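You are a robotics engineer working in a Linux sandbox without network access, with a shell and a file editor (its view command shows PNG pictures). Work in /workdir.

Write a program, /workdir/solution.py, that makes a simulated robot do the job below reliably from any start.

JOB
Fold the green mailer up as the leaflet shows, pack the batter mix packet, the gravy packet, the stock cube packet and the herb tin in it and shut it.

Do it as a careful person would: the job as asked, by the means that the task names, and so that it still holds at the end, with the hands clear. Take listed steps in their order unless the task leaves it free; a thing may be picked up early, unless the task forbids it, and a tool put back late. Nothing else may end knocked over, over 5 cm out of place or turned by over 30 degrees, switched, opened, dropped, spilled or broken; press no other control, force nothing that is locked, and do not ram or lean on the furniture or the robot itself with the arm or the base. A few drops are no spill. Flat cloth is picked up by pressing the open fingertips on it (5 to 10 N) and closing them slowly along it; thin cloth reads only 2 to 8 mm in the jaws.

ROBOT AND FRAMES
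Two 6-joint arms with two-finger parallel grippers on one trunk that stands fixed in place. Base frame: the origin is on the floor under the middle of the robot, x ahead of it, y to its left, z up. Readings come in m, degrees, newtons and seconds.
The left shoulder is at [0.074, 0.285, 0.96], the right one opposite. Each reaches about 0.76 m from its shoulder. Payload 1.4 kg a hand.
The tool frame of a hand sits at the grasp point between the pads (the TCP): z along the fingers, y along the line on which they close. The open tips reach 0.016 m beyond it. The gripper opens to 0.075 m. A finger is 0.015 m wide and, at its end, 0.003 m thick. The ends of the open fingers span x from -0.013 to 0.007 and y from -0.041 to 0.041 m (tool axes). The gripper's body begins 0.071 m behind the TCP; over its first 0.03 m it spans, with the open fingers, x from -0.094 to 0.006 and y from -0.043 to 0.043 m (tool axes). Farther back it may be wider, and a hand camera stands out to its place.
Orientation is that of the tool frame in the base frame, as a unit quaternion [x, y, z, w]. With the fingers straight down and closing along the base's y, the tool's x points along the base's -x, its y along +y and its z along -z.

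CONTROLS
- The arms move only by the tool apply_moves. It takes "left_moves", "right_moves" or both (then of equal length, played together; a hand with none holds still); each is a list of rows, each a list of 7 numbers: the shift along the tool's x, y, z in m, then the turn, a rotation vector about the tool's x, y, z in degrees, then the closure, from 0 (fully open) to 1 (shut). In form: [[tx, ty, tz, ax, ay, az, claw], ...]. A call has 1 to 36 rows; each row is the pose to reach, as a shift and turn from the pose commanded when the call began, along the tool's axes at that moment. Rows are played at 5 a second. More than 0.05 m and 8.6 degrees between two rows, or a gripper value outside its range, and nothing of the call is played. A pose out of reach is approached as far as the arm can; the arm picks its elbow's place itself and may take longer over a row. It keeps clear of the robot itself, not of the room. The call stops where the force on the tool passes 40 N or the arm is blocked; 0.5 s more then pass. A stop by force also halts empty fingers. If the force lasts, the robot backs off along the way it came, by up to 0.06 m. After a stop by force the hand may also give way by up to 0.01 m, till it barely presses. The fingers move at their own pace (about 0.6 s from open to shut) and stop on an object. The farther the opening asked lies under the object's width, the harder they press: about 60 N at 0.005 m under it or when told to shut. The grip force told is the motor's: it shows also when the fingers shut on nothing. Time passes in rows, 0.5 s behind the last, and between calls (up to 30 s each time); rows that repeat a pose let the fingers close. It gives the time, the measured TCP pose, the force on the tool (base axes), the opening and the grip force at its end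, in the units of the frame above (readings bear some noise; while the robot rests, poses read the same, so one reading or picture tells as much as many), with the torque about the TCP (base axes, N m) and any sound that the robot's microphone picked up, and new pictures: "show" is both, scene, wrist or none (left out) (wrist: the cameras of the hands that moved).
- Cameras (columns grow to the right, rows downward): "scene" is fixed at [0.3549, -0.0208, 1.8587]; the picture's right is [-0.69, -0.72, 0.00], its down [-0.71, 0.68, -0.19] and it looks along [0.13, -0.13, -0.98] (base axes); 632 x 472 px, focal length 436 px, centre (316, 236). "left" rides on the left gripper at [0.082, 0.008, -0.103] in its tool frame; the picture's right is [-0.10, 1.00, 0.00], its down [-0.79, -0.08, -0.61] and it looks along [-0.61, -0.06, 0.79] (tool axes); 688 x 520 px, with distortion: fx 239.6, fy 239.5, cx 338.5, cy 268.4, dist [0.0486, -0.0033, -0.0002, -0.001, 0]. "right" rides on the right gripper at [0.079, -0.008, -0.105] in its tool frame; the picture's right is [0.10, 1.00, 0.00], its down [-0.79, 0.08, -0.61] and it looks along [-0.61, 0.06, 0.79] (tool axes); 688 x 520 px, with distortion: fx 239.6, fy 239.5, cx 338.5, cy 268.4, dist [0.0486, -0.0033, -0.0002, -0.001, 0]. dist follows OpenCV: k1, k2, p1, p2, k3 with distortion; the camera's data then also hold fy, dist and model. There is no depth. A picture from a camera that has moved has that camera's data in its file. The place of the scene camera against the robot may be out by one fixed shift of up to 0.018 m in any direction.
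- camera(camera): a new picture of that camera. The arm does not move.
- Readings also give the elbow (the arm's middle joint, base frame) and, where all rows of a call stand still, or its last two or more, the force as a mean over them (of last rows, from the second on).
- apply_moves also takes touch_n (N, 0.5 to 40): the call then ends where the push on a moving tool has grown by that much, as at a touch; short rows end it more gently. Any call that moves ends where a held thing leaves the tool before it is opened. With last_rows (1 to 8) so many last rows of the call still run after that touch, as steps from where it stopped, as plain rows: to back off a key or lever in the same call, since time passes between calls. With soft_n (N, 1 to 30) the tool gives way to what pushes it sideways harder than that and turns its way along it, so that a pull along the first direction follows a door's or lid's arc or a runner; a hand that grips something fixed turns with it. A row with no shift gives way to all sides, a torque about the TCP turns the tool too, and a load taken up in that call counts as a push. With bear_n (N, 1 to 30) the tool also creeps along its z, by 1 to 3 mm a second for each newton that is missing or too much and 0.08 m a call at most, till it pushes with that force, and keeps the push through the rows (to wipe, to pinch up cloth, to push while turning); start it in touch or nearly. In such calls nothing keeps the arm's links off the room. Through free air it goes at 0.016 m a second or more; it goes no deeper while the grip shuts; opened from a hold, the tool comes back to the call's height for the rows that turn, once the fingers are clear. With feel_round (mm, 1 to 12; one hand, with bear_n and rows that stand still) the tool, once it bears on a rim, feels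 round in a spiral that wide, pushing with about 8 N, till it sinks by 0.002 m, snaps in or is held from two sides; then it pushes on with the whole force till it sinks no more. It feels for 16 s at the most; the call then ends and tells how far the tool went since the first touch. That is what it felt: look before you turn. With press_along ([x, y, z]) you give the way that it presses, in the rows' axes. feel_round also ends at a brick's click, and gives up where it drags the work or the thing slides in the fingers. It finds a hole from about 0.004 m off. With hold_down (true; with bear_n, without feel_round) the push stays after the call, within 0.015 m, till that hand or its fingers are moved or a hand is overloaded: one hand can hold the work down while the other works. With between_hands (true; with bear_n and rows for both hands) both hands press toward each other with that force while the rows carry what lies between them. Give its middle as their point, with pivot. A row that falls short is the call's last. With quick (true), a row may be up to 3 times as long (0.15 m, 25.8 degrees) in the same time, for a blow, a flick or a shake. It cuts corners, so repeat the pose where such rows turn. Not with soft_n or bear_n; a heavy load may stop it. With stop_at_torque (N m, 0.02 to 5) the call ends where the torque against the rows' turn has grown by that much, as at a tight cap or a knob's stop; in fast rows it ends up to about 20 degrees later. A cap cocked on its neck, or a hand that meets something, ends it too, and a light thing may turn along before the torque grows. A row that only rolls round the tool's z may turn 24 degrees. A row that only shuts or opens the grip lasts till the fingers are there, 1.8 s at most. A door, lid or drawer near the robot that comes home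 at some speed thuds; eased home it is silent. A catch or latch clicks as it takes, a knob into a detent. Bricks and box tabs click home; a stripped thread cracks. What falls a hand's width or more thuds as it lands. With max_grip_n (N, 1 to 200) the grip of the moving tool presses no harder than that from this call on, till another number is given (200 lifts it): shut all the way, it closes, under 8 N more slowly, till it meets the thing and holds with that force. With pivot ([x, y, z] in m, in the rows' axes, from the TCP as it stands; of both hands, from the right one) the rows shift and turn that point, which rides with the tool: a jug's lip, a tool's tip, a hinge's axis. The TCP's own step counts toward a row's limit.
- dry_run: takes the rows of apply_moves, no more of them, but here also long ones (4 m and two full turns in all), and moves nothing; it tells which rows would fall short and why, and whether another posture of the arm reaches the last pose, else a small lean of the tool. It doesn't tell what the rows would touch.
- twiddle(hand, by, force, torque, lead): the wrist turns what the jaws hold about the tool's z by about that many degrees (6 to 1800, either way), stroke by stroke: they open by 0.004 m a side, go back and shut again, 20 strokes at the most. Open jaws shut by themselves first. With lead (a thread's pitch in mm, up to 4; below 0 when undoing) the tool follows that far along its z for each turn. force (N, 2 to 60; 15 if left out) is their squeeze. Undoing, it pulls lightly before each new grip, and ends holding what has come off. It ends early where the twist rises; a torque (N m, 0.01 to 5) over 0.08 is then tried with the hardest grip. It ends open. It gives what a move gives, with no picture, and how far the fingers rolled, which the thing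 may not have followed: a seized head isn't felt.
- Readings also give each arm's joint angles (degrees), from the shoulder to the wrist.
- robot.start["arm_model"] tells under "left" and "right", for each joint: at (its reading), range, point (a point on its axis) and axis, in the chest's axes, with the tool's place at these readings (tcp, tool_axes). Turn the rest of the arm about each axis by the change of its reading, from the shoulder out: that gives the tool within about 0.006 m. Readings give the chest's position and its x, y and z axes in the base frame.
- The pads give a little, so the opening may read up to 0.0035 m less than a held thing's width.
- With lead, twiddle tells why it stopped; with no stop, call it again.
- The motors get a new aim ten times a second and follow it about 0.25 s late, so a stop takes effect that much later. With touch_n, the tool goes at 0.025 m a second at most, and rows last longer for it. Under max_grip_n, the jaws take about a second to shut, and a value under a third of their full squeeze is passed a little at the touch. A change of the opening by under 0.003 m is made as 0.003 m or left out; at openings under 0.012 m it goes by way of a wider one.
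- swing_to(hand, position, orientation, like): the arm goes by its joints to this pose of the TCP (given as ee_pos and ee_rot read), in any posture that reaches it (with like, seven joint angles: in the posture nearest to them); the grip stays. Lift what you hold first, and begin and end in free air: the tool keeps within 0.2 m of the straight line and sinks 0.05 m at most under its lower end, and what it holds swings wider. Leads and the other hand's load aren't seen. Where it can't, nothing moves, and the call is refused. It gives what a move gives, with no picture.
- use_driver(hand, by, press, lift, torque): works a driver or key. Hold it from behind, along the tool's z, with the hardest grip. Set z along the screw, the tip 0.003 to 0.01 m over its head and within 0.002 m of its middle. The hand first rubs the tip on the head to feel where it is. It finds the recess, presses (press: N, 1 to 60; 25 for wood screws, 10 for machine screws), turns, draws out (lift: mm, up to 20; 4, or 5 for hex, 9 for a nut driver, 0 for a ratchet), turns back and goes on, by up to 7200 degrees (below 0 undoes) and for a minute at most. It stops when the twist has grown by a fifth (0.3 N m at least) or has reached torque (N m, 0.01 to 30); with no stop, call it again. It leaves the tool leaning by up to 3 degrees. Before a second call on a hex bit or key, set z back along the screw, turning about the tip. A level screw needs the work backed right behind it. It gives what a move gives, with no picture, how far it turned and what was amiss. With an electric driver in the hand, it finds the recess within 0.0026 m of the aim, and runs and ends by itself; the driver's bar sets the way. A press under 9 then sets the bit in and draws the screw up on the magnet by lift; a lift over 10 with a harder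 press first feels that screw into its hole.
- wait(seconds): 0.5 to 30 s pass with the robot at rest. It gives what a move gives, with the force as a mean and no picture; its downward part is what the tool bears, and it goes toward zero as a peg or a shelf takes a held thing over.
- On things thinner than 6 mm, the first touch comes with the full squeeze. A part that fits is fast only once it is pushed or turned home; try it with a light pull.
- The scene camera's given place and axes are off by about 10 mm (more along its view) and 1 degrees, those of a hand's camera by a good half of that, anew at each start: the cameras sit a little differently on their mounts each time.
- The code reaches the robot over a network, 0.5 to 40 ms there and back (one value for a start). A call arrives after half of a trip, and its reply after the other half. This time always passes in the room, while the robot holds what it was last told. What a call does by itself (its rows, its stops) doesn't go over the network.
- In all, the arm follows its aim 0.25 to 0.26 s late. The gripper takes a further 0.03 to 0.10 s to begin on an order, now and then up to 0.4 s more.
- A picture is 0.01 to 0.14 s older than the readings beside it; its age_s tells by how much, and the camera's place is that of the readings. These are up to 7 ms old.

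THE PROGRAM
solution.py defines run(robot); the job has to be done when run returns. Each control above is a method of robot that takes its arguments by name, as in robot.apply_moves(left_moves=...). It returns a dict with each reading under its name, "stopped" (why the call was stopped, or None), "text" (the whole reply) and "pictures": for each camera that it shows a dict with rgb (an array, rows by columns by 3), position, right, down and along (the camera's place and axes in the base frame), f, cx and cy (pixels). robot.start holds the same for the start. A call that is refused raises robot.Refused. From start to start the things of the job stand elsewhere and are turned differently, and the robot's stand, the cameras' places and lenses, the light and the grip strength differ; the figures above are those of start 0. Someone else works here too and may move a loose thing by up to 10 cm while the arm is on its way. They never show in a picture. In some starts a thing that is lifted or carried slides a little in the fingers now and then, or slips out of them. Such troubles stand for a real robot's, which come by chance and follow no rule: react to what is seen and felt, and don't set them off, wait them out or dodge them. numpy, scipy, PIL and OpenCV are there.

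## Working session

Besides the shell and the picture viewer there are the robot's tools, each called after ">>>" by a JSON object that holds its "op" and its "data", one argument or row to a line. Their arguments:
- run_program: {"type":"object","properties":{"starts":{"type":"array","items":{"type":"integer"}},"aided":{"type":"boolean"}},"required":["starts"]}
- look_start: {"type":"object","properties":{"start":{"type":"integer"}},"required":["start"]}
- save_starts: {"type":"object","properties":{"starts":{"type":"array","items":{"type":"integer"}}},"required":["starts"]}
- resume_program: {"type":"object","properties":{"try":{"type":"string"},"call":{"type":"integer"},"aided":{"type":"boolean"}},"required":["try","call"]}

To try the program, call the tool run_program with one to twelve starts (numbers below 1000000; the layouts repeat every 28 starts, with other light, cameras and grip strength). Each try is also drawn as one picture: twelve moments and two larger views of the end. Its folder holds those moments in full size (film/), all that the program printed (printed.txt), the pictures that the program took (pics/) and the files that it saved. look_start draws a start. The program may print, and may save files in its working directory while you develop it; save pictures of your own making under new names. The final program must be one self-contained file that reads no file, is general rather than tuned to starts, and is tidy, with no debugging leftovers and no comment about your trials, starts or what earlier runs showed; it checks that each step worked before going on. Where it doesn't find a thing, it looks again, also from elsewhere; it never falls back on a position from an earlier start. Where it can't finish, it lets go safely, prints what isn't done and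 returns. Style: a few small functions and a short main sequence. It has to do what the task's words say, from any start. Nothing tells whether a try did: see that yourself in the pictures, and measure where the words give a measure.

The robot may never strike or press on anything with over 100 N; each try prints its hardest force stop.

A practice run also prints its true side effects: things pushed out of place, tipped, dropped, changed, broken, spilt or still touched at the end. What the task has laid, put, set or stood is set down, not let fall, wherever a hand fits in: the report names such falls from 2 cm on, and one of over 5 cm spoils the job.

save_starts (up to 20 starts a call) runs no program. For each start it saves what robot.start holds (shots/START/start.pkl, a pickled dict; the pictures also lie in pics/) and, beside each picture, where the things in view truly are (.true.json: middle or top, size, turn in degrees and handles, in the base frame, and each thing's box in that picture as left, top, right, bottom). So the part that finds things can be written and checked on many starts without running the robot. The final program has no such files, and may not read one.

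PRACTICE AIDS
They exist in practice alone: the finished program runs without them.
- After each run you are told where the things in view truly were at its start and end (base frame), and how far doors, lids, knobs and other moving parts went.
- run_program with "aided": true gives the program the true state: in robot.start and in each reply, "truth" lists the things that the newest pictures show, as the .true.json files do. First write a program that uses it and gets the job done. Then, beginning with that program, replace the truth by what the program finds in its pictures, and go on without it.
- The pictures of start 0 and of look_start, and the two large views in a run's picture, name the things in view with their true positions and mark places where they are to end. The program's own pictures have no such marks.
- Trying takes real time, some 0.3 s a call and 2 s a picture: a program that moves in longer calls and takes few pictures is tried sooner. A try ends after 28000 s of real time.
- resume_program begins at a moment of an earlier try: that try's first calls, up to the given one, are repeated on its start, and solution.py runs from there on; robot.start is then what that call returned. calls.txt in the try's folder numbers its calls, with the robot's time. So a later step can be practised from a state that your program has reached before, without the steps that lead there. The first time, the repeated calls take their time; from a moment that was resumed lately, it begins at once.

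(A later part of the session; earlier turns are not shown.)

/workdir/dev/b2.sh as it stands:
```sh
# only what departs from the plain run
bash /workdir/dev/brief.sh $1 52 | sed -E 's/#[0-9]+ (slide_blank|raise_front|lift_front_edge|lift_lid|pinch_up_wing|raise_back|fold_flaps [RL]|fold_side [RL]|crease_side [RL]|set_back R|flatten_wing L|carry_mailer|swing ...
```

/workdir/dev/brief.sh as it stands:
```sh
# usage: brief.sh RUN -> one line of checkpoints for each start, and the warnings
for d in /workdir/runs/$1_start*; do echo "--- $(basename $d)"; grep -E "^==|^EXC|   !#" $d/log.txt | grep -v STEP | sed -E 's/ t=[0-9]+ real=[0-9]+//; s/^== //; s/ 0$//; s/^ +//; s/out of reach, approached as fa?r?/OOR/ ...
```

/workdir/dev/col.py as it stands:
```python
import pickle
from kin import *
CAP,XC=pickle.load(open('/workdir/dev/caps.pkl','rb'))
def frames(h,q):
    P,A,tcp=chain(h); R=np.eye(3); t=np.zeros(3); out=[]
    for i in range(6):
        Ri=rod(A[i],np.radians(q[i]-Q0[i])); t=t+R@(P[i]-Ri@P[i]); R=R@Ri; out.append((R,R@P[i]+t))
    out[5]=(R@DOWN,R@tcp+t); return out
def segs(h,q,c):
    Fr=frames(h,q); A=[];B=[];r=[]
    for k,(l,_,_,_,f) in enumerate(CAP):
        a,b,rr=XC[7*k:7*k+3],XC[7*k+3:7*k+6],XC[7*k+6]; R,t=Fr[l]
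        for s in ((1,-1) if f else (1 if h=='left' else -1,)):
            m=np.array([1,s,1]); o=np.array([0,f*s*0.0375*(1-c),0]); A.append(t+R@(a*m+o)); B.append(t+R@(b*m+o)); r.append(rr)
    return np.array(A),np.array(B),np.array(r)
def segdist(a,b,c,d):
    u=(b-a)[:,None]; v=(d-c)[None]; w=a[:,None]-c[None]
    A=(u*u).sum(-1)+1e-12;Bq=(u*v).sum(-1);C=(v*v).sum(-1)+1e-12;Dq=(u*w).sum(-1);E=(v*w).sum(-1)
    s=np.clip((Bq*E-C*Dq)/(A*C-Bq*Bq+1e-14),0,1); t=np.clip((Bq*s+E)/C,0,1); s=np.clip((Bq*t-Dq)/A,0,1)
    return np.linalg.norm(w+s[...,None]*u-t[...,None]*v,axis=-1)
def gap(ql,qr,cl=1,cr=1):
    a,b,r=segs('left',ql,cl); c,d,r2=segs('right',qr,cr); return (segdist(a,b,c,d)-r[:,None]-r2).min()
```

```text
truly, parts that move: green mailer front wall turns from 90 (shut) to 0 (open) degrees: 0 at the start, 0 to 154.9 on the way, 89.2 at the end; green mailer right front ear turns from 90 (shut) to 0 (open) degrees: -0 at the start, -55.9 to 156.7 on the way, 89.6 at the end; green mailer right outer wall turns from 90 (shut) to 0 (open) degrees: 0 at the start, 0 to 90.4 on the way, 89.6 at the end; green mailer right wall top turns from 90 (shut) to 0 (open) degrees: 0 at the start, 0 to 94.9 on the way, 82.6 at the end; green mailer right inner wall turns from 90 (shut) to 0 (open) degrees: 0 at the start, 0 to 99.7 on the way, 96.8 at the end; green mailer back wall turns from 90 (shut) to 0 (open) degrees: -0 at the start, -0 to 154.2 on the way, 91.2 at the end; green mailer right back ear turns from 90 (shut) to 0 (open) degrees: 0 at the start, -48.9 to 155.3 on the way, 89.6 at the end; green mailer left front ear turns from 90 (shut) to 0 (open) degrees: -0 at the start, -58 to 156.6 on the way, 89.6 at the end
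== #933 END t=1254 real=2307

start 161: the program ran to its end; ended at 1221 s after 889 calls; force stops 0; side effects: none; picture: runs/141_start161/film.png
truly, at the start (base frame, m): green mailer middle [0.414, 0.092, 0.741], turned -101.0 degrees; batter mix packet middle [0.533, -0.244, 0.755], turned -33.0 degrees; green mailer inside top [0.418, 0.091, 0.743], turned -101.0 degrees; gravy packet middle [0.489, -0.304, 0.754], turned -38.0 degrees; stock cube packet middle [0.445, -0.363, 0.753], turned -34.0 degrees; herb tin middle [0.401, -0.423, 0.754], turned -39.0 degrees; green mailer right front ear middle [0.291, -0.021, 0.741], turned to -0.0 degrees (shut 90.0, open 0.0); green mailer front wall middle [0.317, 0.112, 0.741], turned to 0.0 degrees (shut 90.0, open 0.0); small steel tray middle [0.469, -0.331, 0.746], turned -36.0 degrees; green mailer right outer wall middle [0.386, -0.046, 0.741], turned to 0.0 degrees (shut 90.0, open 0.0); green mailer right wall top middle [0.378, -0.081, 0.741], turned to 0.0 degrees (shut 90.0, open 0.0); green mailer right inner wall middle [0.371, -0.116, 0.741], turned to 0.0 degrees (shut 90.0, open 0.0); green mailer right back ear middle [0.483, -0.06, 0.741], turned to 0.0 degrees (shut 90.0, open 0.0); green mailer left front ear middle [0.345, 0.243, 0.741], turned to -0.0 degrees (shut 90.0, open 0.0); green mailer back wall middle [0.511, 0.072, 0.741], turned to -0.0 degrees (shut 90.0, open 0.0); green mailer left outer wall middle [0.442, 0.23, 0.741], turned to 0.0 degrees (shut 90.0, open 0.0)
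truly, at the end (base frame, m): green mailer left wall top middle [0.366, 0.305, 0.807], turned to 82.8 degrees (shut 90.0, open 0.0); green mailer left outer wall middle [0.366, 0.308, 0.774], turned to 89.6 degrees (shut 90.0, open 0.0); green mailer left lid wing middle [0.367, 0.297, 0.78], turned to 89.1 degrees (shut 90.0, open 0.0); green mailer left inner wall middle [0.366, 0.301, 0.775], turned to 96.5 degrees (shut 90.0, open 0.0); green mailer right wall top middle [0.386, 0.096, 0.806], turned to 92.8 degrees (shut 90.0, open 0.0); green mailer right outer wall middle [0.386, 0.092, 0.774], turned to 89.6 degrees (shut 90.0, open 0.0); green mailer right lid wing middle [0.385, 0.103, 0.78], turned to 89.1 degrees (shut 90.0, open 0.0); green mailer right inner wall middle [0.385, 0.099, 0.774], turned to 86.6 degrees (shut 90.0, open 0.0); green mailer lid middle [0.376, 0.2, 0.804], turned to 90.9 degrees (shut 90.0, open 0.0); green mailer front wall middle [0.309, 0.194, 0.774], turned to 89.2 degrees (shut 90.0, open 0.0); green mailer tuck flap middle [0.312, 0.194, 0.773], turned to 88.8 degrees (shut 90.0, open 0.0); green mailer back wall middle [0.441, 0.207, 0.774], turned to 91.2 degrees (shut 90.0, open 0.0); small steel tray middle [0.469, -0.331, 0.746], turned -36.0 degrees
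truly, parts that move: green mailer right front ear turns from 90 (shut) to 0 (open) degrees: -0 at the start, -49.7 to 158.8 on the way, 89.6 at the end; green mailer front wall turns from 90 (shut) to 0 (open) degrees: 0 at the start, 0 to 152.6 on the way, 89.2 at the end; green mailer right outer wall turns from 90 (shut) to 0 (open) degrees: 0 at the start, 0 to 90.4 on the way, 89.6 at the end; green mailer right wall top turns from 90 (shut) to 0 (open) degrees: 0 at the start, -0.4 to 98.1 on the way, 92.8 at the end; green mailer right inner wall turns from 90 (shut) to 0 (open) degrees: 0 at the start, -0.3 to 100.9 on the way, 86.6 at the end; green mailer right back ear turns from 90 (shut) to 0 (open) degrees: 0 at the start, -48.8 to 156.5 on the way, 90 at the end; green mailer left front ear turns from 90 (shut) to 0 (open) degrees: -0 at the start, -49.7 to 157.4 on the way, 89.6 at the end; green mailer back wall turns from 90 (shut) to 0 (open) degrees: -0 at the start, -0 to 154.2 on the way, 91.2 at the end
== #889 END t=1221 real=2215

start 162: the program ran to its end; ended at 1309 s after 953 calls; force stops 0; side effects: none; picture: runs/141_start162/film.png
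truly, at the start (base frame, m): green mailer middle [0.424, 0.2, 0.741], turned -27.0 degrees; batter mix packet middle [0.523, -0.16, 0.755], turned 16.0 degrees; green mailer inside top [0.426, 0.203, 0.743], turned -27.0 degrees; gravy packet middle [0.54, -0.232, 0.754], turned 11.0 degrees; stock cube packet middle [0.558, -0.304, 0.753], turned 15.0 degrees; herb tin middle [0.575, -0.376, 0.754], turned 10.0 degrees; green mailer left front ear middle [0.259, 0.173, 0.741], turned to -0.0 degrees (shut 90.0, open 0.0); green mailer front wall middle [0.379, 0.112, 0.741], turned to 0.0 degrees (shut 90.0, open 0.0); green mailer left outer wall middle [0.298, 0.263, 0.741], turned to -0.0 degrees (shut 90.0, open 0.0); green mailer left wall top middle [0.266, 0.279, 0.741], turned to -0.0 degrees (shut 90.0, open 0.0); green mailer left inner wall middle [0.234, 0.295, 0.741], turned to -0.0 degrees (shut 90.0, open 0.0); green mailer right front ear middle [0.5, 0.052, 0.741], turned to -0.0 degrees (shut 90.0, open 0.0); green mailer left back ear middle [0.347, 0.348, 0.741], turned to 0.0 degrees (shut 90.0, open 0.0); green mailer back wall middle [0.468, 0.288, 0.741], turned to -0.0 degrees (shut 90.0, open 0.0); green mailer right outer wall middle [0.55, 0.136, 0.741], turned to 0.0 degrees (shut 90.0, open 0.0); green mailer right wall top middle [0.582, 0.12, 0.741], turned to 0.0 degrees (shut 90.0, open 0.0)
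truly, at the end (base frame, m): green mailer left wall top middle [0.374, 0.301, 0.807], turned to 81.8 degrees (shut 90.0, open 0.0); green mailer left lid wing middle [0.375, 0.293, 0.78], turned to 89.1 degrees (shut 90.0, open 0.0); green mailer left outer wall middle [0.374, 0.304, 0.774], turned to 89.6 degrees (shut 90.0, open 0.0); green mailer left inner wall middle [0.375, 0.297, 0.775], turned to 97.5 degrees (shut 90.0, open 0.0); green mailer right wall top middle [0.392, 0.092, 0.806], turned to 90.9 degrees (shut 90.0, open 0.0); green mailer right outer wall middle [0.392, 0.088, 0.774], turned to 89.6 degrees (shut 90.0, open 0.0); green mailer right lid wing middle [0.391, 0.099, 0.78], turned to 89.1 degrees (shut 90.0, open 0.0); green mailer right inner wall middle [0.392, 0.095, 0.774], turned to 88.5 degrees (shut 90.0, open 0.0); green mailer lid middle [0.383, 0.196, 0.804], turned to 90.9 degrees (shut 90.0, open 0.0); green mailer front wall middle [0.317, 0.191, 0.774], turned to 89.2 degrees (shut 90.0, open 0.0); green mailer tuck flap middle [0.32, 0.191, 0.773], turned to 88.8 degrees (shut 90.0, open 0.0); green mailer back wall middle [0.449, 0.202, 0.774], turned to 91.2 degrees (shut 90.0, open 0.0); small steel tray middle [0.549, -0.265, 0.746], turned 13.0 degrees
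truly, parts that move: green mailer left front ear turns from 90 (shut) to 0 (open) degrees: -0 at the start, -50.7 to 154.6 on the way, 89.6 at the end; green mailer front wall turns from 90 (shut) to 0 (open) degrees: 0 at the start, 0 to 152.8 on the way, 89.2 at the end; green mailer left outer wall turns from 90 (shut) to 0 (open) degrees: -0 at the start, -0 to 90.4 on the way, 89.6 at the end; green mailer left wall top turns from 90 (shut) to 0 (open) degrees: -0 at the start, -0 to 90.7 on the way, 81.8 at the end; green mailer left inner wall turns from 90 (shut) to 0 (open) degrees: -0 at the start, -0 to 98.3 on the way, 97.5 at the end; green mailer right front ear turns from 90 (shut) to 0 (open) degrees: -0 at the start, -50.7 to 155.9 on the way, 89.6 at the end; green mailer left back ear turns from 90 (shut) to 0 (open) degrees: 0 at the start, -36.9 to 158.1 on the way, 89.6 at the end; green mailer back wall turns from 90 (shut) to 0 (open) degrees: -0 at the start, -0 to 150.7 on the way, 91.2 at the end
Stopped in pack_item: the jaws missed the herb tin
== #953 END t=1309 real=2355

start 163: the program ran to its end; ended at 1266 s after 924 calls; force stops 0; side effects: none; picture: runs/141_start163/film.png
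truly, at the start (base frame, m): green mailer middle [0.483, 0.165, 0.741], turned -150.0 degrees; batter mix packet middle [0.577, -0.483, 0.755], turned -173.0 degrees; green mailer inside top [0.485, 0.162, 0.743], turned -150.0 degrees; gravy packet middle [0.572, -0.409, 0.754], turned -179.0 degrees; stock cube packet middle [0.568, -0.335, 0.753], turned -174.0 degrees; herb tin middle [0.563, -0.261, 0.754], turned -180.0 degrees; green mailer right inner wall middle [0.299, 0.06, 0.741], turned to 0.0 degrees (shut 90.0, open 0.0); green mailer right wall top middle [0.329, 0.077, 0.741], turned to 0.0 degrees (shut 90.0, open 0.0); green mailer right outer wall middle [0.36, 0.095, 0.741], turned to 0.0 degrees (shut 90.0, open 0.0); green mailer right back ear middle [0.414, 0.014, 0.741], turned to 0.0 degrees (shut 90.0, open 0.0); green mailer right front ear middle [0.317, 0.183, 0.741], turned to -0.0 degrees (shut 90.0, open 0.0); green mailer right lid wing middle [0.476, -0.067, 0.741], turned to 0.0 degrees (shut 90.0, open 0.0); green mailer back wall middle [0.532, 0.079, 0.741], turned to -0.0 degrees (shut 90.0, open 0.0); green mailer front wall middle [0.433, 0.251, 0.741], turned to 0.0 degrees (shut 90.0, open 0.0); green mailer lid middle [0.58, -0.005, 0.741], turned to 0.0 degrees (shut 90.0, open 0.0); green mailer tuck flap middle [0.627, -0.086, 0.741], turned to -0.0 degrees (shut 90.0, open 0.0)
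truly, at the end (base frame, m): green mailer left wall top middle [0.392, 0.291, 0.807], turned to 79.9 degrees (shut 90.0, open 0.0); green mailer left outer wall middle [0.392, 0.294, 0.774], turned to 89.7 degrees (shut 90.0, open 0.0); green mailer left lid wing middle [0.392, 0.283, 0.78], turned to 89.9 degrees (shut 90.0, open 0.0); green mailer left inner wall middle [0.392, 0.287, 0.776], turned to 99.3 degrees (shut 90.0, open 0.0); green mailer right wall top middle [0.394, 0.08, 0.807], turned to 89.0 degrees (shut 90.0, open 0.0); green mailer right outer wall middle [0.394, 0.077, 0.774], turned to 89.6 degrees (shut 90.0, open 0.0); green mailer right lid wing middle [0.394, 0.089, 0.78], turned to 90.4 degrees (shut 90.0, open 0.0); green mailer right inner wall middle [0.394, 0.084, 0.775], turned to 90.4 degrees (shut 90.0, open 0.0); green mailer lid middle [0.394, 0.186, 0.804], turned to 90.9 degrees (shut 90.0, open 0.0); green mailer front wall middle [0.326, 0.185, 0.774], turned to 89.2 degrees (shut 90.0, open 0.0); green mailer tuck flap middle [0.329, 0.185, 0.773], turned to 88.8 degrees (shut 90.0, open 0.0); green mailer back wall middle [0.459, 0.186, 0.774], turned to 91.2 degrees (shut 90.0, open 0.0); small steel tray middle [0.57, -0.375, 0.746], turned -176.0 degrees
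truly, parts that move: green mailer right inner wall turns from 90 (shut) to 0 (open) degrees: 0 at the start, -0.9 to 98.2 on the way, 90.4 at the end; green mailer right wall top turns from 90 (shut) to 0 (open) degrees: 0 at the start, -1.1 to 98.1 on the way, 89 at the end; green mailer right outer wall turns from 90 (shut) to 0 (open) degrees: 0 at the start, 0 to 90.4 on the way, 89.6 at the end; green mailer right back ear turns from 90 (shut) to 0 (open) degrees: 0 at the start, -42.2 to 155.6 on the way, 90 at the end; green mailer right front ear turns from 90 (shut) to 0 (open) degrees: -0 at the start, -56.5 to 155.2 on the way, 89.6 at the end; green mailer right lid wing turns from 90 (shut) to 0 (open) degrees: 0 at the start, 0 to 156.8 on the way, 90.4 at the end; green mailer back wall turns from 90 (shut) to 0 (open) degrees: -0 at the start, -0.1 to 152 on the way, 91.2 at the end; green mailer front wall turns from 90 (shut) to 0 (open) degrees: 0 at the start, 0 to 155.5 on the way, 89.2 at the end
== #924 END t=1266 real=2275

start 164: the program ran to its end; ended at 1312 s after 955 calls; force stops 0; side effects: none; picture: runs/141_start164/film.png
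truly, at the start (base frame, m): green mailer middle [0.408, 0.207, 0.741], turned -109.0 degrees; batter mix packet middle [0.427, -0.161, 0.755], turned 16.0 degrees; green mailer inside top [0.411, 0.205, 0.743], turned -109.0 degrees; gravy packet middle [0.443, -0.233, 0.754], turned 11.0 degrees; stock cube packet middle [0.46, -0.305, 0.753], turned 15.0 degrees; herb tin middle [0.477, -0.377, 0.754], turned 10.0 degrees; green mailer right front ear middle [0.272, 0.111, 0.741], turned to -0.0 degrees (shut 90.0, open 0.0); green mailer right wall top middle [0.351, 0.039, 0.741], turned to 0.0 degrees (shut 90.0, open 0.0); green mailer right inner wall middle [0.339, 0.006, 0.741], turned to 0.0 degrees (shut 90.0, open 0.0); green mailer right outer wall middle [0.362, 0.073, 0.741], turned to 0.0 degrees (shut 90.0, open 0.0); green mailer right back ear middle [0.457, 0.048, 0.741], turned to 0.0 degrees (shut 90.0, open 0.0); green mailer front wall middle [0.314, 0.239, 0.741], turned to 0.0 degrees (shut 90.0, open 0.0); green mailer back wall middle [0.501, 0.175, 0.741], turned to -0.0 degrees (shut 90.0, open 0.0); green mailer right lid wing middle [0.556, 0.028, 0.741], turned to 0.0 degrees (shut 90.0, open 0.0); green mailer left front ear middle [0.358, 0.366, 0.741], turned to -0.0 degrees (shut 90.0, open 0.0); small steel tray middle [0.451, -0.266, 0.746], turned 13.0 degrees
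truly, at the end (base frame, m): green mailer left wall top middle [0.39, 0.285, 0.807], turned to 83.3 degrees (shut 90.0, open 0.0); green mailer left outer wall middle [0.39, 0.288, 0.774], turned to 89.6 degrees (shut 90.0, open 0.0); green mailer left lid wing middle [0.39, 0.277, 0.78], turned to 90.5 degrees (shut 90.0, open 0.0); green mailer left inner wall middle [0.39, 0.281, 0.775], turned to 96.0 degrees (shut 90.0, open 0.0); green mailer right wall top middle [0.396, 0.075, 0.807], turned to 80.4 degrees (shut 90.0, open 0.0); green mailer right outer wall middle [0.396, 0.071, 0.774], turned to 89.7 degrees (shut 90.0, open 0.0); green mailer right inner wall middle [0.396, 0.079, 0.776], turned to 98.9 degrees (shut 90.0, open 0.0); green mailer right lid wing middle [0.395, 0.083, 0.78], turned to 89.6 degrees (shut 90.0, open 0.0); green mailer lid middle [0.393, 0.18, 0.804], turned to 90.9 degrees (shut 90.0, open 0.0); green mailer front wall middle [0.326, 0.178, 0.774], turned to 89.2 degrees (shut 90.0, open 0.0); green mailer tuck flap middle [0.329, 0.178, 0.773], turned to 88.8 degrees (shut 90.0, open 0.0); green mailer back wall middle [0.459, 0.182, 0.774], turned to 91.2 degrees (shut 90.0, open 0.0); small steel tray middle [0.451, -0.266, 0.746], turned 13.0 degrees
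truly, parts that move: green mailer right front ear turns from 90 (shut) to 0 (open) degrees: -0 at the start, -56.7 to 158.2 on the way, 89.6 at the end; green mailer right wall top turns from 90 (shut) to 0 (open) degrees: 0 at the start, 0 to 98 on the way, 80.4 at the end; green mailer right inner wall turns from 90 (shut) to 0 (open) degrees: 0 at the start, 0 to 110.9 on the way, 98.9 at the end; green mailer right outer wall turns from 90 (shut) to 0 (open) degrees: 0 at the start, 0 to 90.4 on the way, 89.7 at the end; green mailer right back ear turns from 90 (shut) to 0 (open) degrees: 0 at the start, -53.5 to 153.8 on the way, 89.7 at the end; green mailer front wall turns from 90 (shut) to 0 (open) degrees: 0 at the start, 0 to 155.4 on the way, 89.2 at the end; green mailer back wall turns from 90 (shut) to 0 (open) degrees: -0 at the start, -0 to 155.6 on the way, 91.2 at the end; green mailer right lid wing turns from 90 (shut) to 0 (open) degrees: 0 at the start, 0 to 155.4 on the way, 89.6 at the end
== #955 END t=1312 real=2434

start 165: the program ran to its end; ended at 1381 s after 1034 calls; force stops 0; side effects: none; picture: runs/141_start165/film.png
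truly, at the start (base frame, m): green mailer middle [0.461, 0.276, 0.741], turned -84.0 degrees; batter mix packet middle [0.385, -0.156, 0.755], turned 80.0 degrees; green mailer inside top [0.465, 0.276, 0.743], turned -84.0 degrees; gravy packet middle [0.457, -0.172, 0.754], turned 75.0 degrees; stock cube packet middle [0.529, -0.188, 0.753], turned 79.0 degrees; herb tin middle [0.602, -0.204, 0.754], turned 74.0 degrees; green mailer right front ear middle [0.378, 0.131, 0.741], turned to -0.0 degrees (shut 90.0, open 0.0); green mailer front wall middle [0.362, 0.265, 0.741], turned to 0.0 degrees (shut 90.0, open 0.0); green mailer right outer wall middle [0.476, 0.136, 0.741], turned to 0.0 degrees (shut 90.0, open 0.0); green mailer right wall top middle [0.479, 0.1, 0.741], turned to 0.0 degrees (shut 90.0, open 0.0); green mailer right inner wall middle [0.483, 0.065, 0.741], turned to 0.0 degrees (shut 90.0, open 0.0); green mailer right back ear middle [0.572, 0.152, 0.741], turned to 0.0 degrees (shut 90.0, open 0.0); green mailer left front ear middle [0.349, 0.4, 0.741], turned to -0.0 degrees (shut 90.0, open 0.0); green mailer back wall middle [0.559, 0.286, 0.741], turned to -0.0 degrees (shut 90.0, open 0.0); small steel tray middle [0.49, -0.179, 0.746], turned 77.0 degrees; green mailer left outer wall middle [0.446, 0.416, 0.741], turned to 0.0 degrees (shut 90.0, open 0.0)
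truly, at the end (base frame, m): green mailer left wall top middle [0.363, 0.305, 0.807], turned to 81.1 degrees (shut 90.0, open 0.0); green mailer left outer wall middle [0.362, 0.309, 0.774], turned to 89.6 degrees (shut 90.0, open 0.0); green mailer left lid wing middle [0.363, 0.297, 0.78], turned to 89.1 degrees (shut 90.0, open 0.0); green mailer left inner wall middle [0.363, 0.301, 0.776], turned to 98.2 degrees (shut 90.0, open 0.0); green mailer right wall top middle [0.373, 0.095, 0.807], turned to 89.6 degrees (shut 90.0, open 0.0); green mailer right outer wall middle [0.373, 0.092, 0.774], turned to 89.6 degrees (shut 90.0, open 0.0); green mailer right inner wall middle [0.373, 0.099, 0.775], turned to 89.8 degrees (shut 90.0, open 0.0); green mailer right lid wing middle [0.372, 0.104, 0.78], turned to 92.8 degrees (shut 90.0, open 0.0); green mailer lid middle [0.368, 0.2, 0.804], turned to 90.9 degrees (shut 90.0, open 0.0); green mailer front wall middle [0.301, 0.197, 0.774], turned to 89.2 degrees (shut 90.0, open 0.0); green mailer tuck flap middle [0.304, 0.197, 0.773], turned to 88.8 degrees (shut 90.0, open 0.0); green mailer back wall middle [0.433, 0.203, 0.774], turned to 91.2 degrees (shut 90.0, open 0.0); small steel tray middle [0.491, -0.179, 0.746], turned 77.0 degrees
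truly, parts that move: green mailer right front ear turns from 90 (shut) to 0 (open) degrees: -0 at the start, -56.2 to 158 on the way, 89.6 at the end; green mailer front wall turns from 90 (shut) to 0 (open) degrees: 0 at the start, 0 to 155.7 on the way, 89.2 at the end; green mailer right outer wall turns from 90 (shut) to 0 (open) degrees: 0 at the start, 0 to 90.4 on the way, 89.6 at the end; green mailer right wall top turns from 90 (shut) to 0 (open) degrees: 0 at the start, 0 to 98.4 on the way, 89.6 at the end; green mailer right inner wall turns from 90 (shut) to 0 (open) degrees: 0 at the start, 0 to 102.4 on the way, 89.8 at the end; green mailer right back ear turns from 90 (shut) to 0 (open) degrees: 0 at the start, -65.8 to 157.7 on the way, 90.1 at the end; green mailer left front ear turns from 90 (shut) to 0 (open) degrees: -0 at the start, -60.6 to 157.3 on the way, 89.6 at the end; green mailer back wall turns from 90 (shut) to 0 (open) degrees: -0 at the start, -0 to 159.2 on the way, 91.2 at the end
== #1034 END t=1381 real=2418

start 167: the program ran to its end; ended at 1262 s after 928 calls; force stops 0; side effects: none; picture: runs/141_start167/film.png
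truly, at the start (base frame, m): green mailer middle [0.372, 0.143, 0.741], turned -79.0 degrees; batter mix packet middle [0.325, -0.185, 0.755], turned -17.0 degrees; green mailer inside top [0.376, 0.144, 0.743], turned -79.0 degrees; gravy packet middle [0.299, -0.254, 0.754], turned -22.0 degrees; stock cube packet middle [0.274, -0.324, 0.753], turned -18.0 degrees; herb tin middle [0.248, -0.393, 0.754], turned -23.0 degrees; small steel tray middle [0.287, -0.286, 0.746], turned -20.0 degrees; green mailer right front ear middle [0.301, -0.007, 0.741], turned to -0.0 degrees (shut 90.0, open 0.0); green mailer front wall middle [0.275, 0.125, 0.741], turned to 0.0 degrees (shut 90.0, open 0.0); green mailer right outer wall middle [0.398, 0.005, 0.741], turned to 0.0 degrees (shut 90.0, open 0.0); green mailer right wall top middle [0.405, -0.03, 0.741], turned to 0.0 degrees (shut 90.0, open 0.0); green mailer right inner wall middle [0.411, -0.065, 0.741], turned to 0.0 degrees (shut 90.0, open 0.0); green mailer left front ear middle [0.251, 0.258, 0.741], turned to -0.0 degrees (shut 90.0, open 0.0); green mailer right back ear middle [0.493, 0.029, 0.741], turned to 0.0 degrees (shut 90.0, open 0.0); green mailer back wall middle [0.469, 0.162, 0.741], turned to -0.0 degrees (shut 90.0, open 0.0); green mailer left outer wall middle [0.346, 0.282, 0.741], turned to 0.0 degrees (shut 90.0, open 0.0)
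truly, at the end (base frame, m): green mailer left wall top middle [0.386, 0.296, 0.807], turned to 83.3 degrees (shut 90.0, open 0.0); green mailer left outer wall middle [0.386, 0.299, 0.774], turned to 89.6 degrees (shut 90.0, open 0.0); green mailer left lid wing middle [0.386, 0.288, 0.78], turned to 89.5 degrees (shut 90.0, open 0.0); green mailer left inner wall middle [0.386, 0.292, 0.775], turned to 96.0 degrees (shut 90.0, open 0.0); green mailer right wall top middle [0.398, 0.086, 0.807], turned to 81.8 degrees (shut 90.0, open 0.0); green mailer right outer wall middle [0.399, 0.082, 0.774], turned to 89.6 degrees (shut 90.0, open 0.0); green mailer right inner wall middle [0.398, 0.089, 0.775], turned to 97.5 degrees (shut 90.0, open 0.0); green mailer right lid wing middle [0.398, 0.094, 0.78], turned to 90.9 degrees (shut 90.0, open 0.0); green mailer lid middle [0.392, 0.191, 0.804], turned to 90.9 degrees (shut 90.0, open 0.0); green mailer front wall middle [0.325, 0.187, 0.774], turned to 89.2 degrees (shut 90.0, open 0.0); green mailer tuck flap middle [0.328, 0.187, 0.773], turned to 88.8 degrees (shut 90.0, open 0.0); green mailer back wall middle [0.458, 0.195, 0.774], turned to 91.2 degrees (shut 90.0, open 0.0); small steel tray middle [0.287, -0.286, 0.746], turned -20.0 degrees
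truly, parts that move: green mailer right front ear turns from 90 (shut) to 0 (open) degrees: -0 at the start, -54.3 to 154.8 on the way, 89.6 at the end; green mailer front wall turns from 90 (shut) to 0 (open) degrees: 0 at the start, 0 to 154.3 on the way, 89.2 at the end; green mailer right outer wall turns from 90 (shut) to 0 (open) degrees: 0 at the start, 0 to 90.4 on the way, 89.6 at the end; green mailer right wall top turns from 90 (shut) to 0 (open) degrees: 0 at the start, -0.6 to 98.2 on the way, 81.8 at the end; green mailer right inner wall turns from 90 (shut) to 0 (open) degrees: 0 at the start, -0.4 to 106.4 on the way, 97.5 at the end; green mailer left front ear turns from 90 (shut) to 0 (open) degrees: -0 at the start, -56 to 156.4 on the way, 89.6 at the end; green mailer right back ear turns from 90 (shut) to 0 (open) degrees: 0 at the start, -46.1 to 155.2 on the way, 90 at the end; green mailer back wall turns from 90 (shut) to 0 (open) degrees: -0 at the start, -0 to 153.1 on the way, 91.2 at the end
Stopped in pack_item: the herb tin didn't get to its place
== #928 END t=1262 real=2326
```

```bash
cd /workdir; cp -r src src_141; bash dev/b2.sh 141 | cut -c1-230 | head -70
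```

```text
--- 141_start145	.#36 slide_blank 1|...........cc.#450 flatten_wing|.cc............!#953 stop (left hand): the hel|#983 END|
--- 141_start156	............cc.#418 flatten_wing|.cc..........#909 END|
--- 141_start159	.....G2|...G6|G4|G4|G-1|G-1|G-1|...G7|cc!#382 R hand OOR row 1 (row 1: the arm can't take th|.#401 flatten_wing|.cc..........!#871 stop (left hand): the held|#886 swing_lid_shut 1|#933 END|
--- 141_start160	.....#56 pinch_up_wing 1|G5|G5|......cc.#419 flatten_wing|.cc............!#929 stop (left hand): the held|#960 END|
--- 141_start161	.....G8|......cc.#397 flatten_wing|.cc..........!#858 stop (left hand): the held|#889 END|
--- 141_start162	.....#64 pinch_up_wing 1|......cc.#416 flatten_wing|.cc.....#698 pack_item herb  1|.....!#922 stop (left hand): the held|#953 END|
--- 141_start163	.....#66 pinch_up_wing 1|.......cc.#439 flatten_wing|.cc..........!#893 stop (left hand): the held|#924 END|
--- 141_start164	........G7|G7|...cc!#386 R hand OOR row 1 (row 1: the arm can't take th|.#405 flatten_wing|.cc............!#925 stop (left hand): the held|#955 END|
--- 141_start165	.#44 slide_blank 1|....G7|......cc..#443 flatten_wing|.cc.............!#1003 stop (left hand): the hel|#1034 END|
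--- 141_start167	.....#55 pinch_up_wing 1|G7|G7|G7|G8|...G8|G8|...cc.#409 flatten_wing|.cc.....!#663 stop (right hand): the hel|#672 pack_item herb  1|.....!#897 stop (left hand): the held|#928 END|
--- 141_start169	.#36 slide_blank 1|....#75 pinch_up_wing 1|.........!#484 R hand OOR row 1 (row 1: the arm can't take th|cc.#503 flatten_wing|.cc..........#996 END|
--- 141_start177	............!#395 R hand OOR row 1 (row 1: the arm can't take th|cc.#420 flatten_wing|.cc..........#921 END|
```

```bash
cd /workdir; ls; diff -r src src_141 && echo same; cat src/[a-z]_*.py > solution.py; python3 -c "import ast;ast.parse(open('solution.py').read());print('ok')"; grep -nE "truth|open\(|pickle|import " solution.py; wc solution.py; cp solution.py sol_142.py
```

```text
dev
pics
runs
shots
sol_134.py
sol_138.py
solution.py
src
src_091
src_094
src_100
src_109
src_115
src_119
src_122
src_123
src_127
src_128
src_131
src_132
src_133
src_137
src_140
src_141
start0
view
same
ok
10:import re
11:from collections import Counter, namedtuple
12:from contextlib import suppress
14:import cv2
15:import numpy as np
16:from scipy.ndimage import map_coordinates
17:from scipy.optimize import least_squares
18:from scipy.spatial.distance import cdist
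19:from scipy.spatial.transform import Rotation
 2005 11173 91126 solution.py
```

>>> {"op": "run_program", "data": {
  "starts": [182,183,184,185,186,187,188,189,190,191,192,193]
}}

```text
start 182: the program ran to its end; ended at 1339 s after 978 calls; force stops 0; side effects: none; picture: runs/142_start182/film.png
truly, at the start (base frame, m): green mailer middle [0.293, 0.234, 0.741], turned -116.0 degrees; batter mix packet middle [0.46, -0.14, 0.755], turned 11.0 degrees; green mailer inside top [0.297, 0.232, 0.743], turned -116.0 degrees; gravy packet middle [0.471, -0.213, 0.754], turned 6.0 degrees; stock cube packet middle [0.481, -0.287, 0.753], turned 10.0 degrees; herb tin middle [0.491, -0.36, 0.754], turned 5.0 degrees; green mailer right outer wall middle [0.232, 0.107, 0.741], turned to 0.0 degrees (shut 90.0, open 0.0); green mailer right wall top middle [0.216, 0.075, 0.741], turned to 0.0 degrees (shut 90.0, open 0.0); green mailer right back ear middle [0.322, 0.07, 0.741], turned to 0.0 degrees (shut 90.0, open 0.0); green mailer right inner wall middle [0.201, 0.043, 0.741], turned to 0.0 degrees (shut 90.0, open 0.0); green mailer right front ear middle [0.147, 0.156, 0.741], turned to -0.0 degrees (shut 90.0, open 0.0); green mailer right lid wing middle [0.418, 0.039, 0.741], turned to 0.0 degrees (shut 90.0, open 0.0); green mailer back wall middle [0.383, 0.191, 0.741], turned to -0.0 degrees (shut 90.0, open 0.0); green mailer front wall middle [0.205, 0.277, 0.741], turned to 0.0 degrees (shut 90.0, open 0.0); green mailer lid middle [0.47, 0.148, 0.741], turned to 0.0 degrees (shut 90.0, open 0.0); green mailer tuck flap middle [0.554, 0.107, 0.741], turned to -0.0 degrees (shut 90.0, open 0.0)
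truly, at the end (base frame, m): green mailer left wall top middle [0.402, 0.281, 0.807], turned to 80.0 degrees (shut 90.0, open 0.0); green mailer left outer wall middle [0.402, 0.285, 0.774], turned to 89.7 degrees (shut 90.0, open 0.0); green mailer left lid wing middle [0.402, 0.274, 0.78], turned to 89.1 degrees (shut 90.0, open 0.0); green mailer left inner wall middle [0.402, 0.278, 0.776], turned to 99.2 degrees (shut 90.0, open 0.0); green mailer right wall top middle [0.401, 0.071, 0.807], turned to 87.0 degrees (shut 90.0, open 0.0); green mailer right outer wall middle [0.401, 0.068, 0.774], turned to 89.6 degrees (shut 90.0, open 0.0); green mailer right inner wall middle [0.401, 0.075, 0.775], turned to 92.4 degrees (shut 90.0, open 0.0); green mailer right lid wing middle [0.401, 0.08, 0.78], turned to 91.8 degrees (shut 90.0, open 0.0); green mailer lid middle [0.402, 0.176, 0.804], turned to 90.9 degrees (shut 90.0, open 0.0); green mailer front wall middle [0.335, 0.176, 0.774], turned to 89.2 degrees (shut 90.0, open 0.0); green mailer tuck flap middle [0.338, 0.176, 0.773], turned to 88.8 degrees (shut 90.0, open 0.0); green mailer back wall middle [0.468, 0.176, 0.774], turned to 91.2 degrees (shut 90.0, open 0.0); small steel tray middle [0.475, -0.247, 0.746], turned 8.0 degrees; leaflet middle [0.785, 0.253, 0.873], turned -77.0 degrees
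truly, parts that move: green mailer right outer wall turns from 90 (shut) to 0 (open) degrees: 0 at the start, 0 to 90.4 on the way, 89.6 at the end; green mailer right wall top turns from 90 (shut) to 0 (open) degrees: 0 at the start, 0 to 97.9 on the way, 87 at the end; green mailer right back ear turns from 90 (shut) to 0 (open) degrees: 0 at the start, -32.1 to 152 on the way, 90 at the end; green mailer right inner wall turns from 90 (shut) to 0 (open) degrees: 0 at the start, 0 to 100.5 on the way, 92.4 at the end; green mailer right front ear turns from 90 (shut) to 0 (open) degrees: -0 at the start, -28.8 to 154.8 on the way, 89.6 at the end; green mailer right lid wing turns from 90 (shut) to 0 (open) degrees: 0 at the start, -0.5 to 159.9 on the way, 91.8 at the end; green mailer back wall turns from 90 (shut) to 0 (open) degrees: -0 at the start, -0 to 149.5 on the way, 91.2 at the end; green mailer front wall turns from 90 (shut) to 0 (open) degrees: 0 at the start, 0 to 147.4 on the way, 89.2 at the end
The mailer is folded, packed and shut.

start 183: the program ran to its end; ended at 1225 s after 899 calls; force stops 0; side effects: none; picture: runs/142_start183/film.png
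truly, at the start (base frame, m): green mailer middle [0.352, 0.235, 0.741], turned -93.0 degrees; batter mix packet middle [0.256, -0.169, 0.755], turned 54.0 degrees; green mailer inside top [0.356, 0.235, 0.743], turned -93.0 degrees; gravy packet middle [0.313, -0.216, 0.754], turned 49.0 degrees; stock cube packet middle [0.37, -0.263, 0.753], turned 53.0 degrees; herb tin middle [0.428, -0.31, 0.754], turned 48.0 degrees; small steel tray middle [0.339, -0.238, 0.746], turned 51.0 degrees; green mailer right front ear middle [0.248, 0.105, 0.741], turned to -0.0 degrees (shut 90.0, open 0.0); green mailer right wall top middle [0.343, 0.059, 0.741], turned to 0.0 degrees (shut 90.0, open 0.0); green mailer right outer wall middle [0.345, 0.094, 0.741], turned to 0.0 degrees (shut 90.0, open 0.0); green mailer right inner wall middle [0.341, 0.023, 0.741], turned to 0.0 degrees (shut 90.0, open 0.0); green mailer front wall middle [0.253, 0.24, 0.741], turned to 0.0 degrees (shut 90.0, open 0.0); green mailer right back ear middle [0.443, 0.096, 0.741], turned to 0.0 degrees (shut 90.0, open 0.0); green mailer back wall middle [0.451, 0.23, 0.741], turned to -0.0 degrees (shut 90.0, open 0.0); green mailer right lid wing middle [0.543, 0.104, 0.741], turned to 0.0 degrees (shut 90.0, open 0.0); green mailer left front ear middle [0.261, 0.375, 0.741], turned to -0.0 degrees (shut 90.0, open 0.0)
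truly, at the end (base frame, m): green mailer left wall top middle [0.387, 0.294, 0.807], turned to 81.2 degrees (shut 90.0, open 0.0); green mailer left outer wall middle [0.387, 0.297, 0.774], turned to 89.6 degrees (shut 90.0, open 0.0); green mailer left lid wing middle [0.387, 0.286, 0.78], turned to 89.1 degrees (shut 90.0, open 0.0); green mailer left inner wall middle [0.387, 0.29, 0.776], turned to 98.1 degrees (shut 90.0, open 0.0); green mailer right wall top middle [0.392, 0.083, 0.807], turned to 85.2 degrees (shut 90.0, open 0.0); green mailer right outer wall middle [0.392, 0.08, 0.774], turned to 89.6 degrees (shut 90.0, open 0.0); green mailer right inner wall middle [0.392, 0.087, 0.775], turned to 94.2 degrees (shut 90.0, open 0.0); green mailer right lid wing middle [0.391, 0.092, 0.78], turned to 90.5 degrees (shut 90.0, open 0.0); green mailer lid middle [0.389, 0.188, 0.804], turned to 90.9 degrees (shut 90.0, open 0.0); green mailer front wall middle [0.322, 0.187, 0.774], turned to 89.2 degrees (shut 90.0, open 0.0); green mailer tuck flap middle [0.325, 0.187, 0.773], turned to 88.8 degrees (shut 90.0, open 0.0); small steel tray middle [0.339, -0.238, 0.746], turned 51.0 degrees; green mailer back wall middle [0.455, 0.19, 0.774], turned to 91.2 degrees (shut 90.0, open 0.0)
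truly, parts that move: green mailer right front ear turns from 90 (shut) to 0 (open) degrees: -0 at the start, -49.4 to 160.7 on the way, 89.6 at the end; green mailer right wall top turns from 90 (shut) to 0 (open) degrees: 0 at the start, 0 to 98.2 on the way, 85.2 at the end; green mailer right outer wall turns from 90 (shut) to 0 (open) degrees: 0 at the start, 0 to 90.4 on the way, 89.6 at the end; green mailer right inner wall turns from 90 (shut) to 0 (open) degrees: 0 at the start, 0 to 103.1 on the way, 94.2 at the end; green mailer front wall turns from 90 (shut) to 0 (open) degrees: 0 at the start, 0 to 152.5 on the way, 89.2 at the end; green mailer right back ear turns from 90 (shut) to 0 (open) degrees: 0 at the start, -42.6 to 155.2 on the way, 90 at the end; green mailer back wall turns from 90 (shut) to 0 (open) degrees: -0 at the start, -0 to 152.4 on the way, 91.2 at the end; green mailer right lid wing turns from 90 (shut) to 0 (open) degrees: 0 at the start, 0 to 157.2 on the way, 90.5 at the end
The mailer is folded, packed and shut.

start 184: the program ran to its end; ended at 1348 s after 962 calls; force stops 0; side effects: none; picture: runs/142_start184/film.png
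truly, at the start (base frame, m): green mailer middle [0.331, 0.18, 0.741], turned -143.0 degrees; batter mix packet middle [0.404, -0.259, 0.755], turned 94.0 degrees; green mailer inside top [0.333, 0.177, 0.743], turned -143.0 degrees; gravy packet middle [0.478, -0.258, 0.754], turned 89.0 degrees; stock cube packet middle [0.552, -0.256, 0.753], turned 93.0 degrees; herb tin middle [0.626, -0.255, 0.754], turned 88.0 degrees; green mailer back wall middle [0.39, 0.1, 0.741], turned to -0.0 degrees (shut 90.0, open 0.0); green mailer right back ear middle [0.281, 0.021, 0.741], turned to 0.0 degrees (shut 90.0, open 0.0); green mailer right outer wall middle [0.218, 0.096, 0.741], turned to -0.0 degrees (shut 90.0, open 0.0); green mailer right wall top middle [0.189, 0.075, 0.741], turned to -0.0 degrees (shut 90.0, open 0.0); green mailer lid middle [0.448, 0.022, 0.741], turned to 0.0 degrees (shut 90.0, open 0.0); green mailer right lid wing middle [0.351, -0.051, 0.741], turned to 0.0 degrees (shut 90.0, open 0.0); green mailer right inner wall middle [0.16, 0.054, 0.741], turned to -0.0 degrees (shut 90.0, open 0.0); green mailer front wall middle [0.272, 0.259, 0.741], turned to 0.0 degrees (shut 90.0, open 0.0); green mailer right front ear middle [0.164, 0.178, 0.741], turned to -0.0 degrees (shut 90.0, open 0.0); green mailer left back ear middle [0.498, 0.182, 0.741], turned to 0.0 degrees (shut 90.0, open 0.0)
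truly, at the end (base frame, m): green mailer middle [0.382, 0.188, 0.741], turned -86.0 degrees; green mailer left wall top middle [0.376, 0.293, 0.807], turned to 86.7 degrees (shut 90.0, open 0.0); green mailer left outer wall middle [0.376, 0.296, 0.774], turned to 89.6 degrees (shut 90.0, open 0.0); green mailer left lid wing middle [0.376, 0.285, 0.78], turned to 89.1 degrees (shut 90.0, open 0.0); green mailer left inner wall middle [0.376, 0.289, 0.775], turned to 92.7 degrees (shut 90.0, open 0.0); green mailer right wall top middle [0.389, 0.083, 0.807], turned to 86.1 degrees (shut 90.0, open 0.0); green mailer right outer wall middle [0.389, 0.08, 0.774], turned to 89.6 degrees (shut 90.0, open 0.0); green mailer right inner wall middle [0.389, 0.087, 0.775], turned to 93.3 degrees (shut 90.0, open 0.0); green mailer right lid wing middle [0.388, 0.092, 0.78], turned to 92.7 degrees (shut 90.0, open 0.0); green mailer lid middle [0.383, 0.188, 0.804], turned to 90.9 degrees (shut 90.0, open 0.0); green mailer front wall middle [0.316, 0.184, 0.774], turned to 89.2 degrees (shut 90.0, open 0.0); green mailer tuck flap middle [0.319, 0.184, 0.773], turned to 88.8 degrees (shut 90.0, open 0.0); green mailer back wall middle [0.448, 0.192, 0.774], turned to 91.2 degrees (shut 90.0, open 0.0); small steel tray middle [0.513, -0.257, 0.746], turned 91.0 degrees
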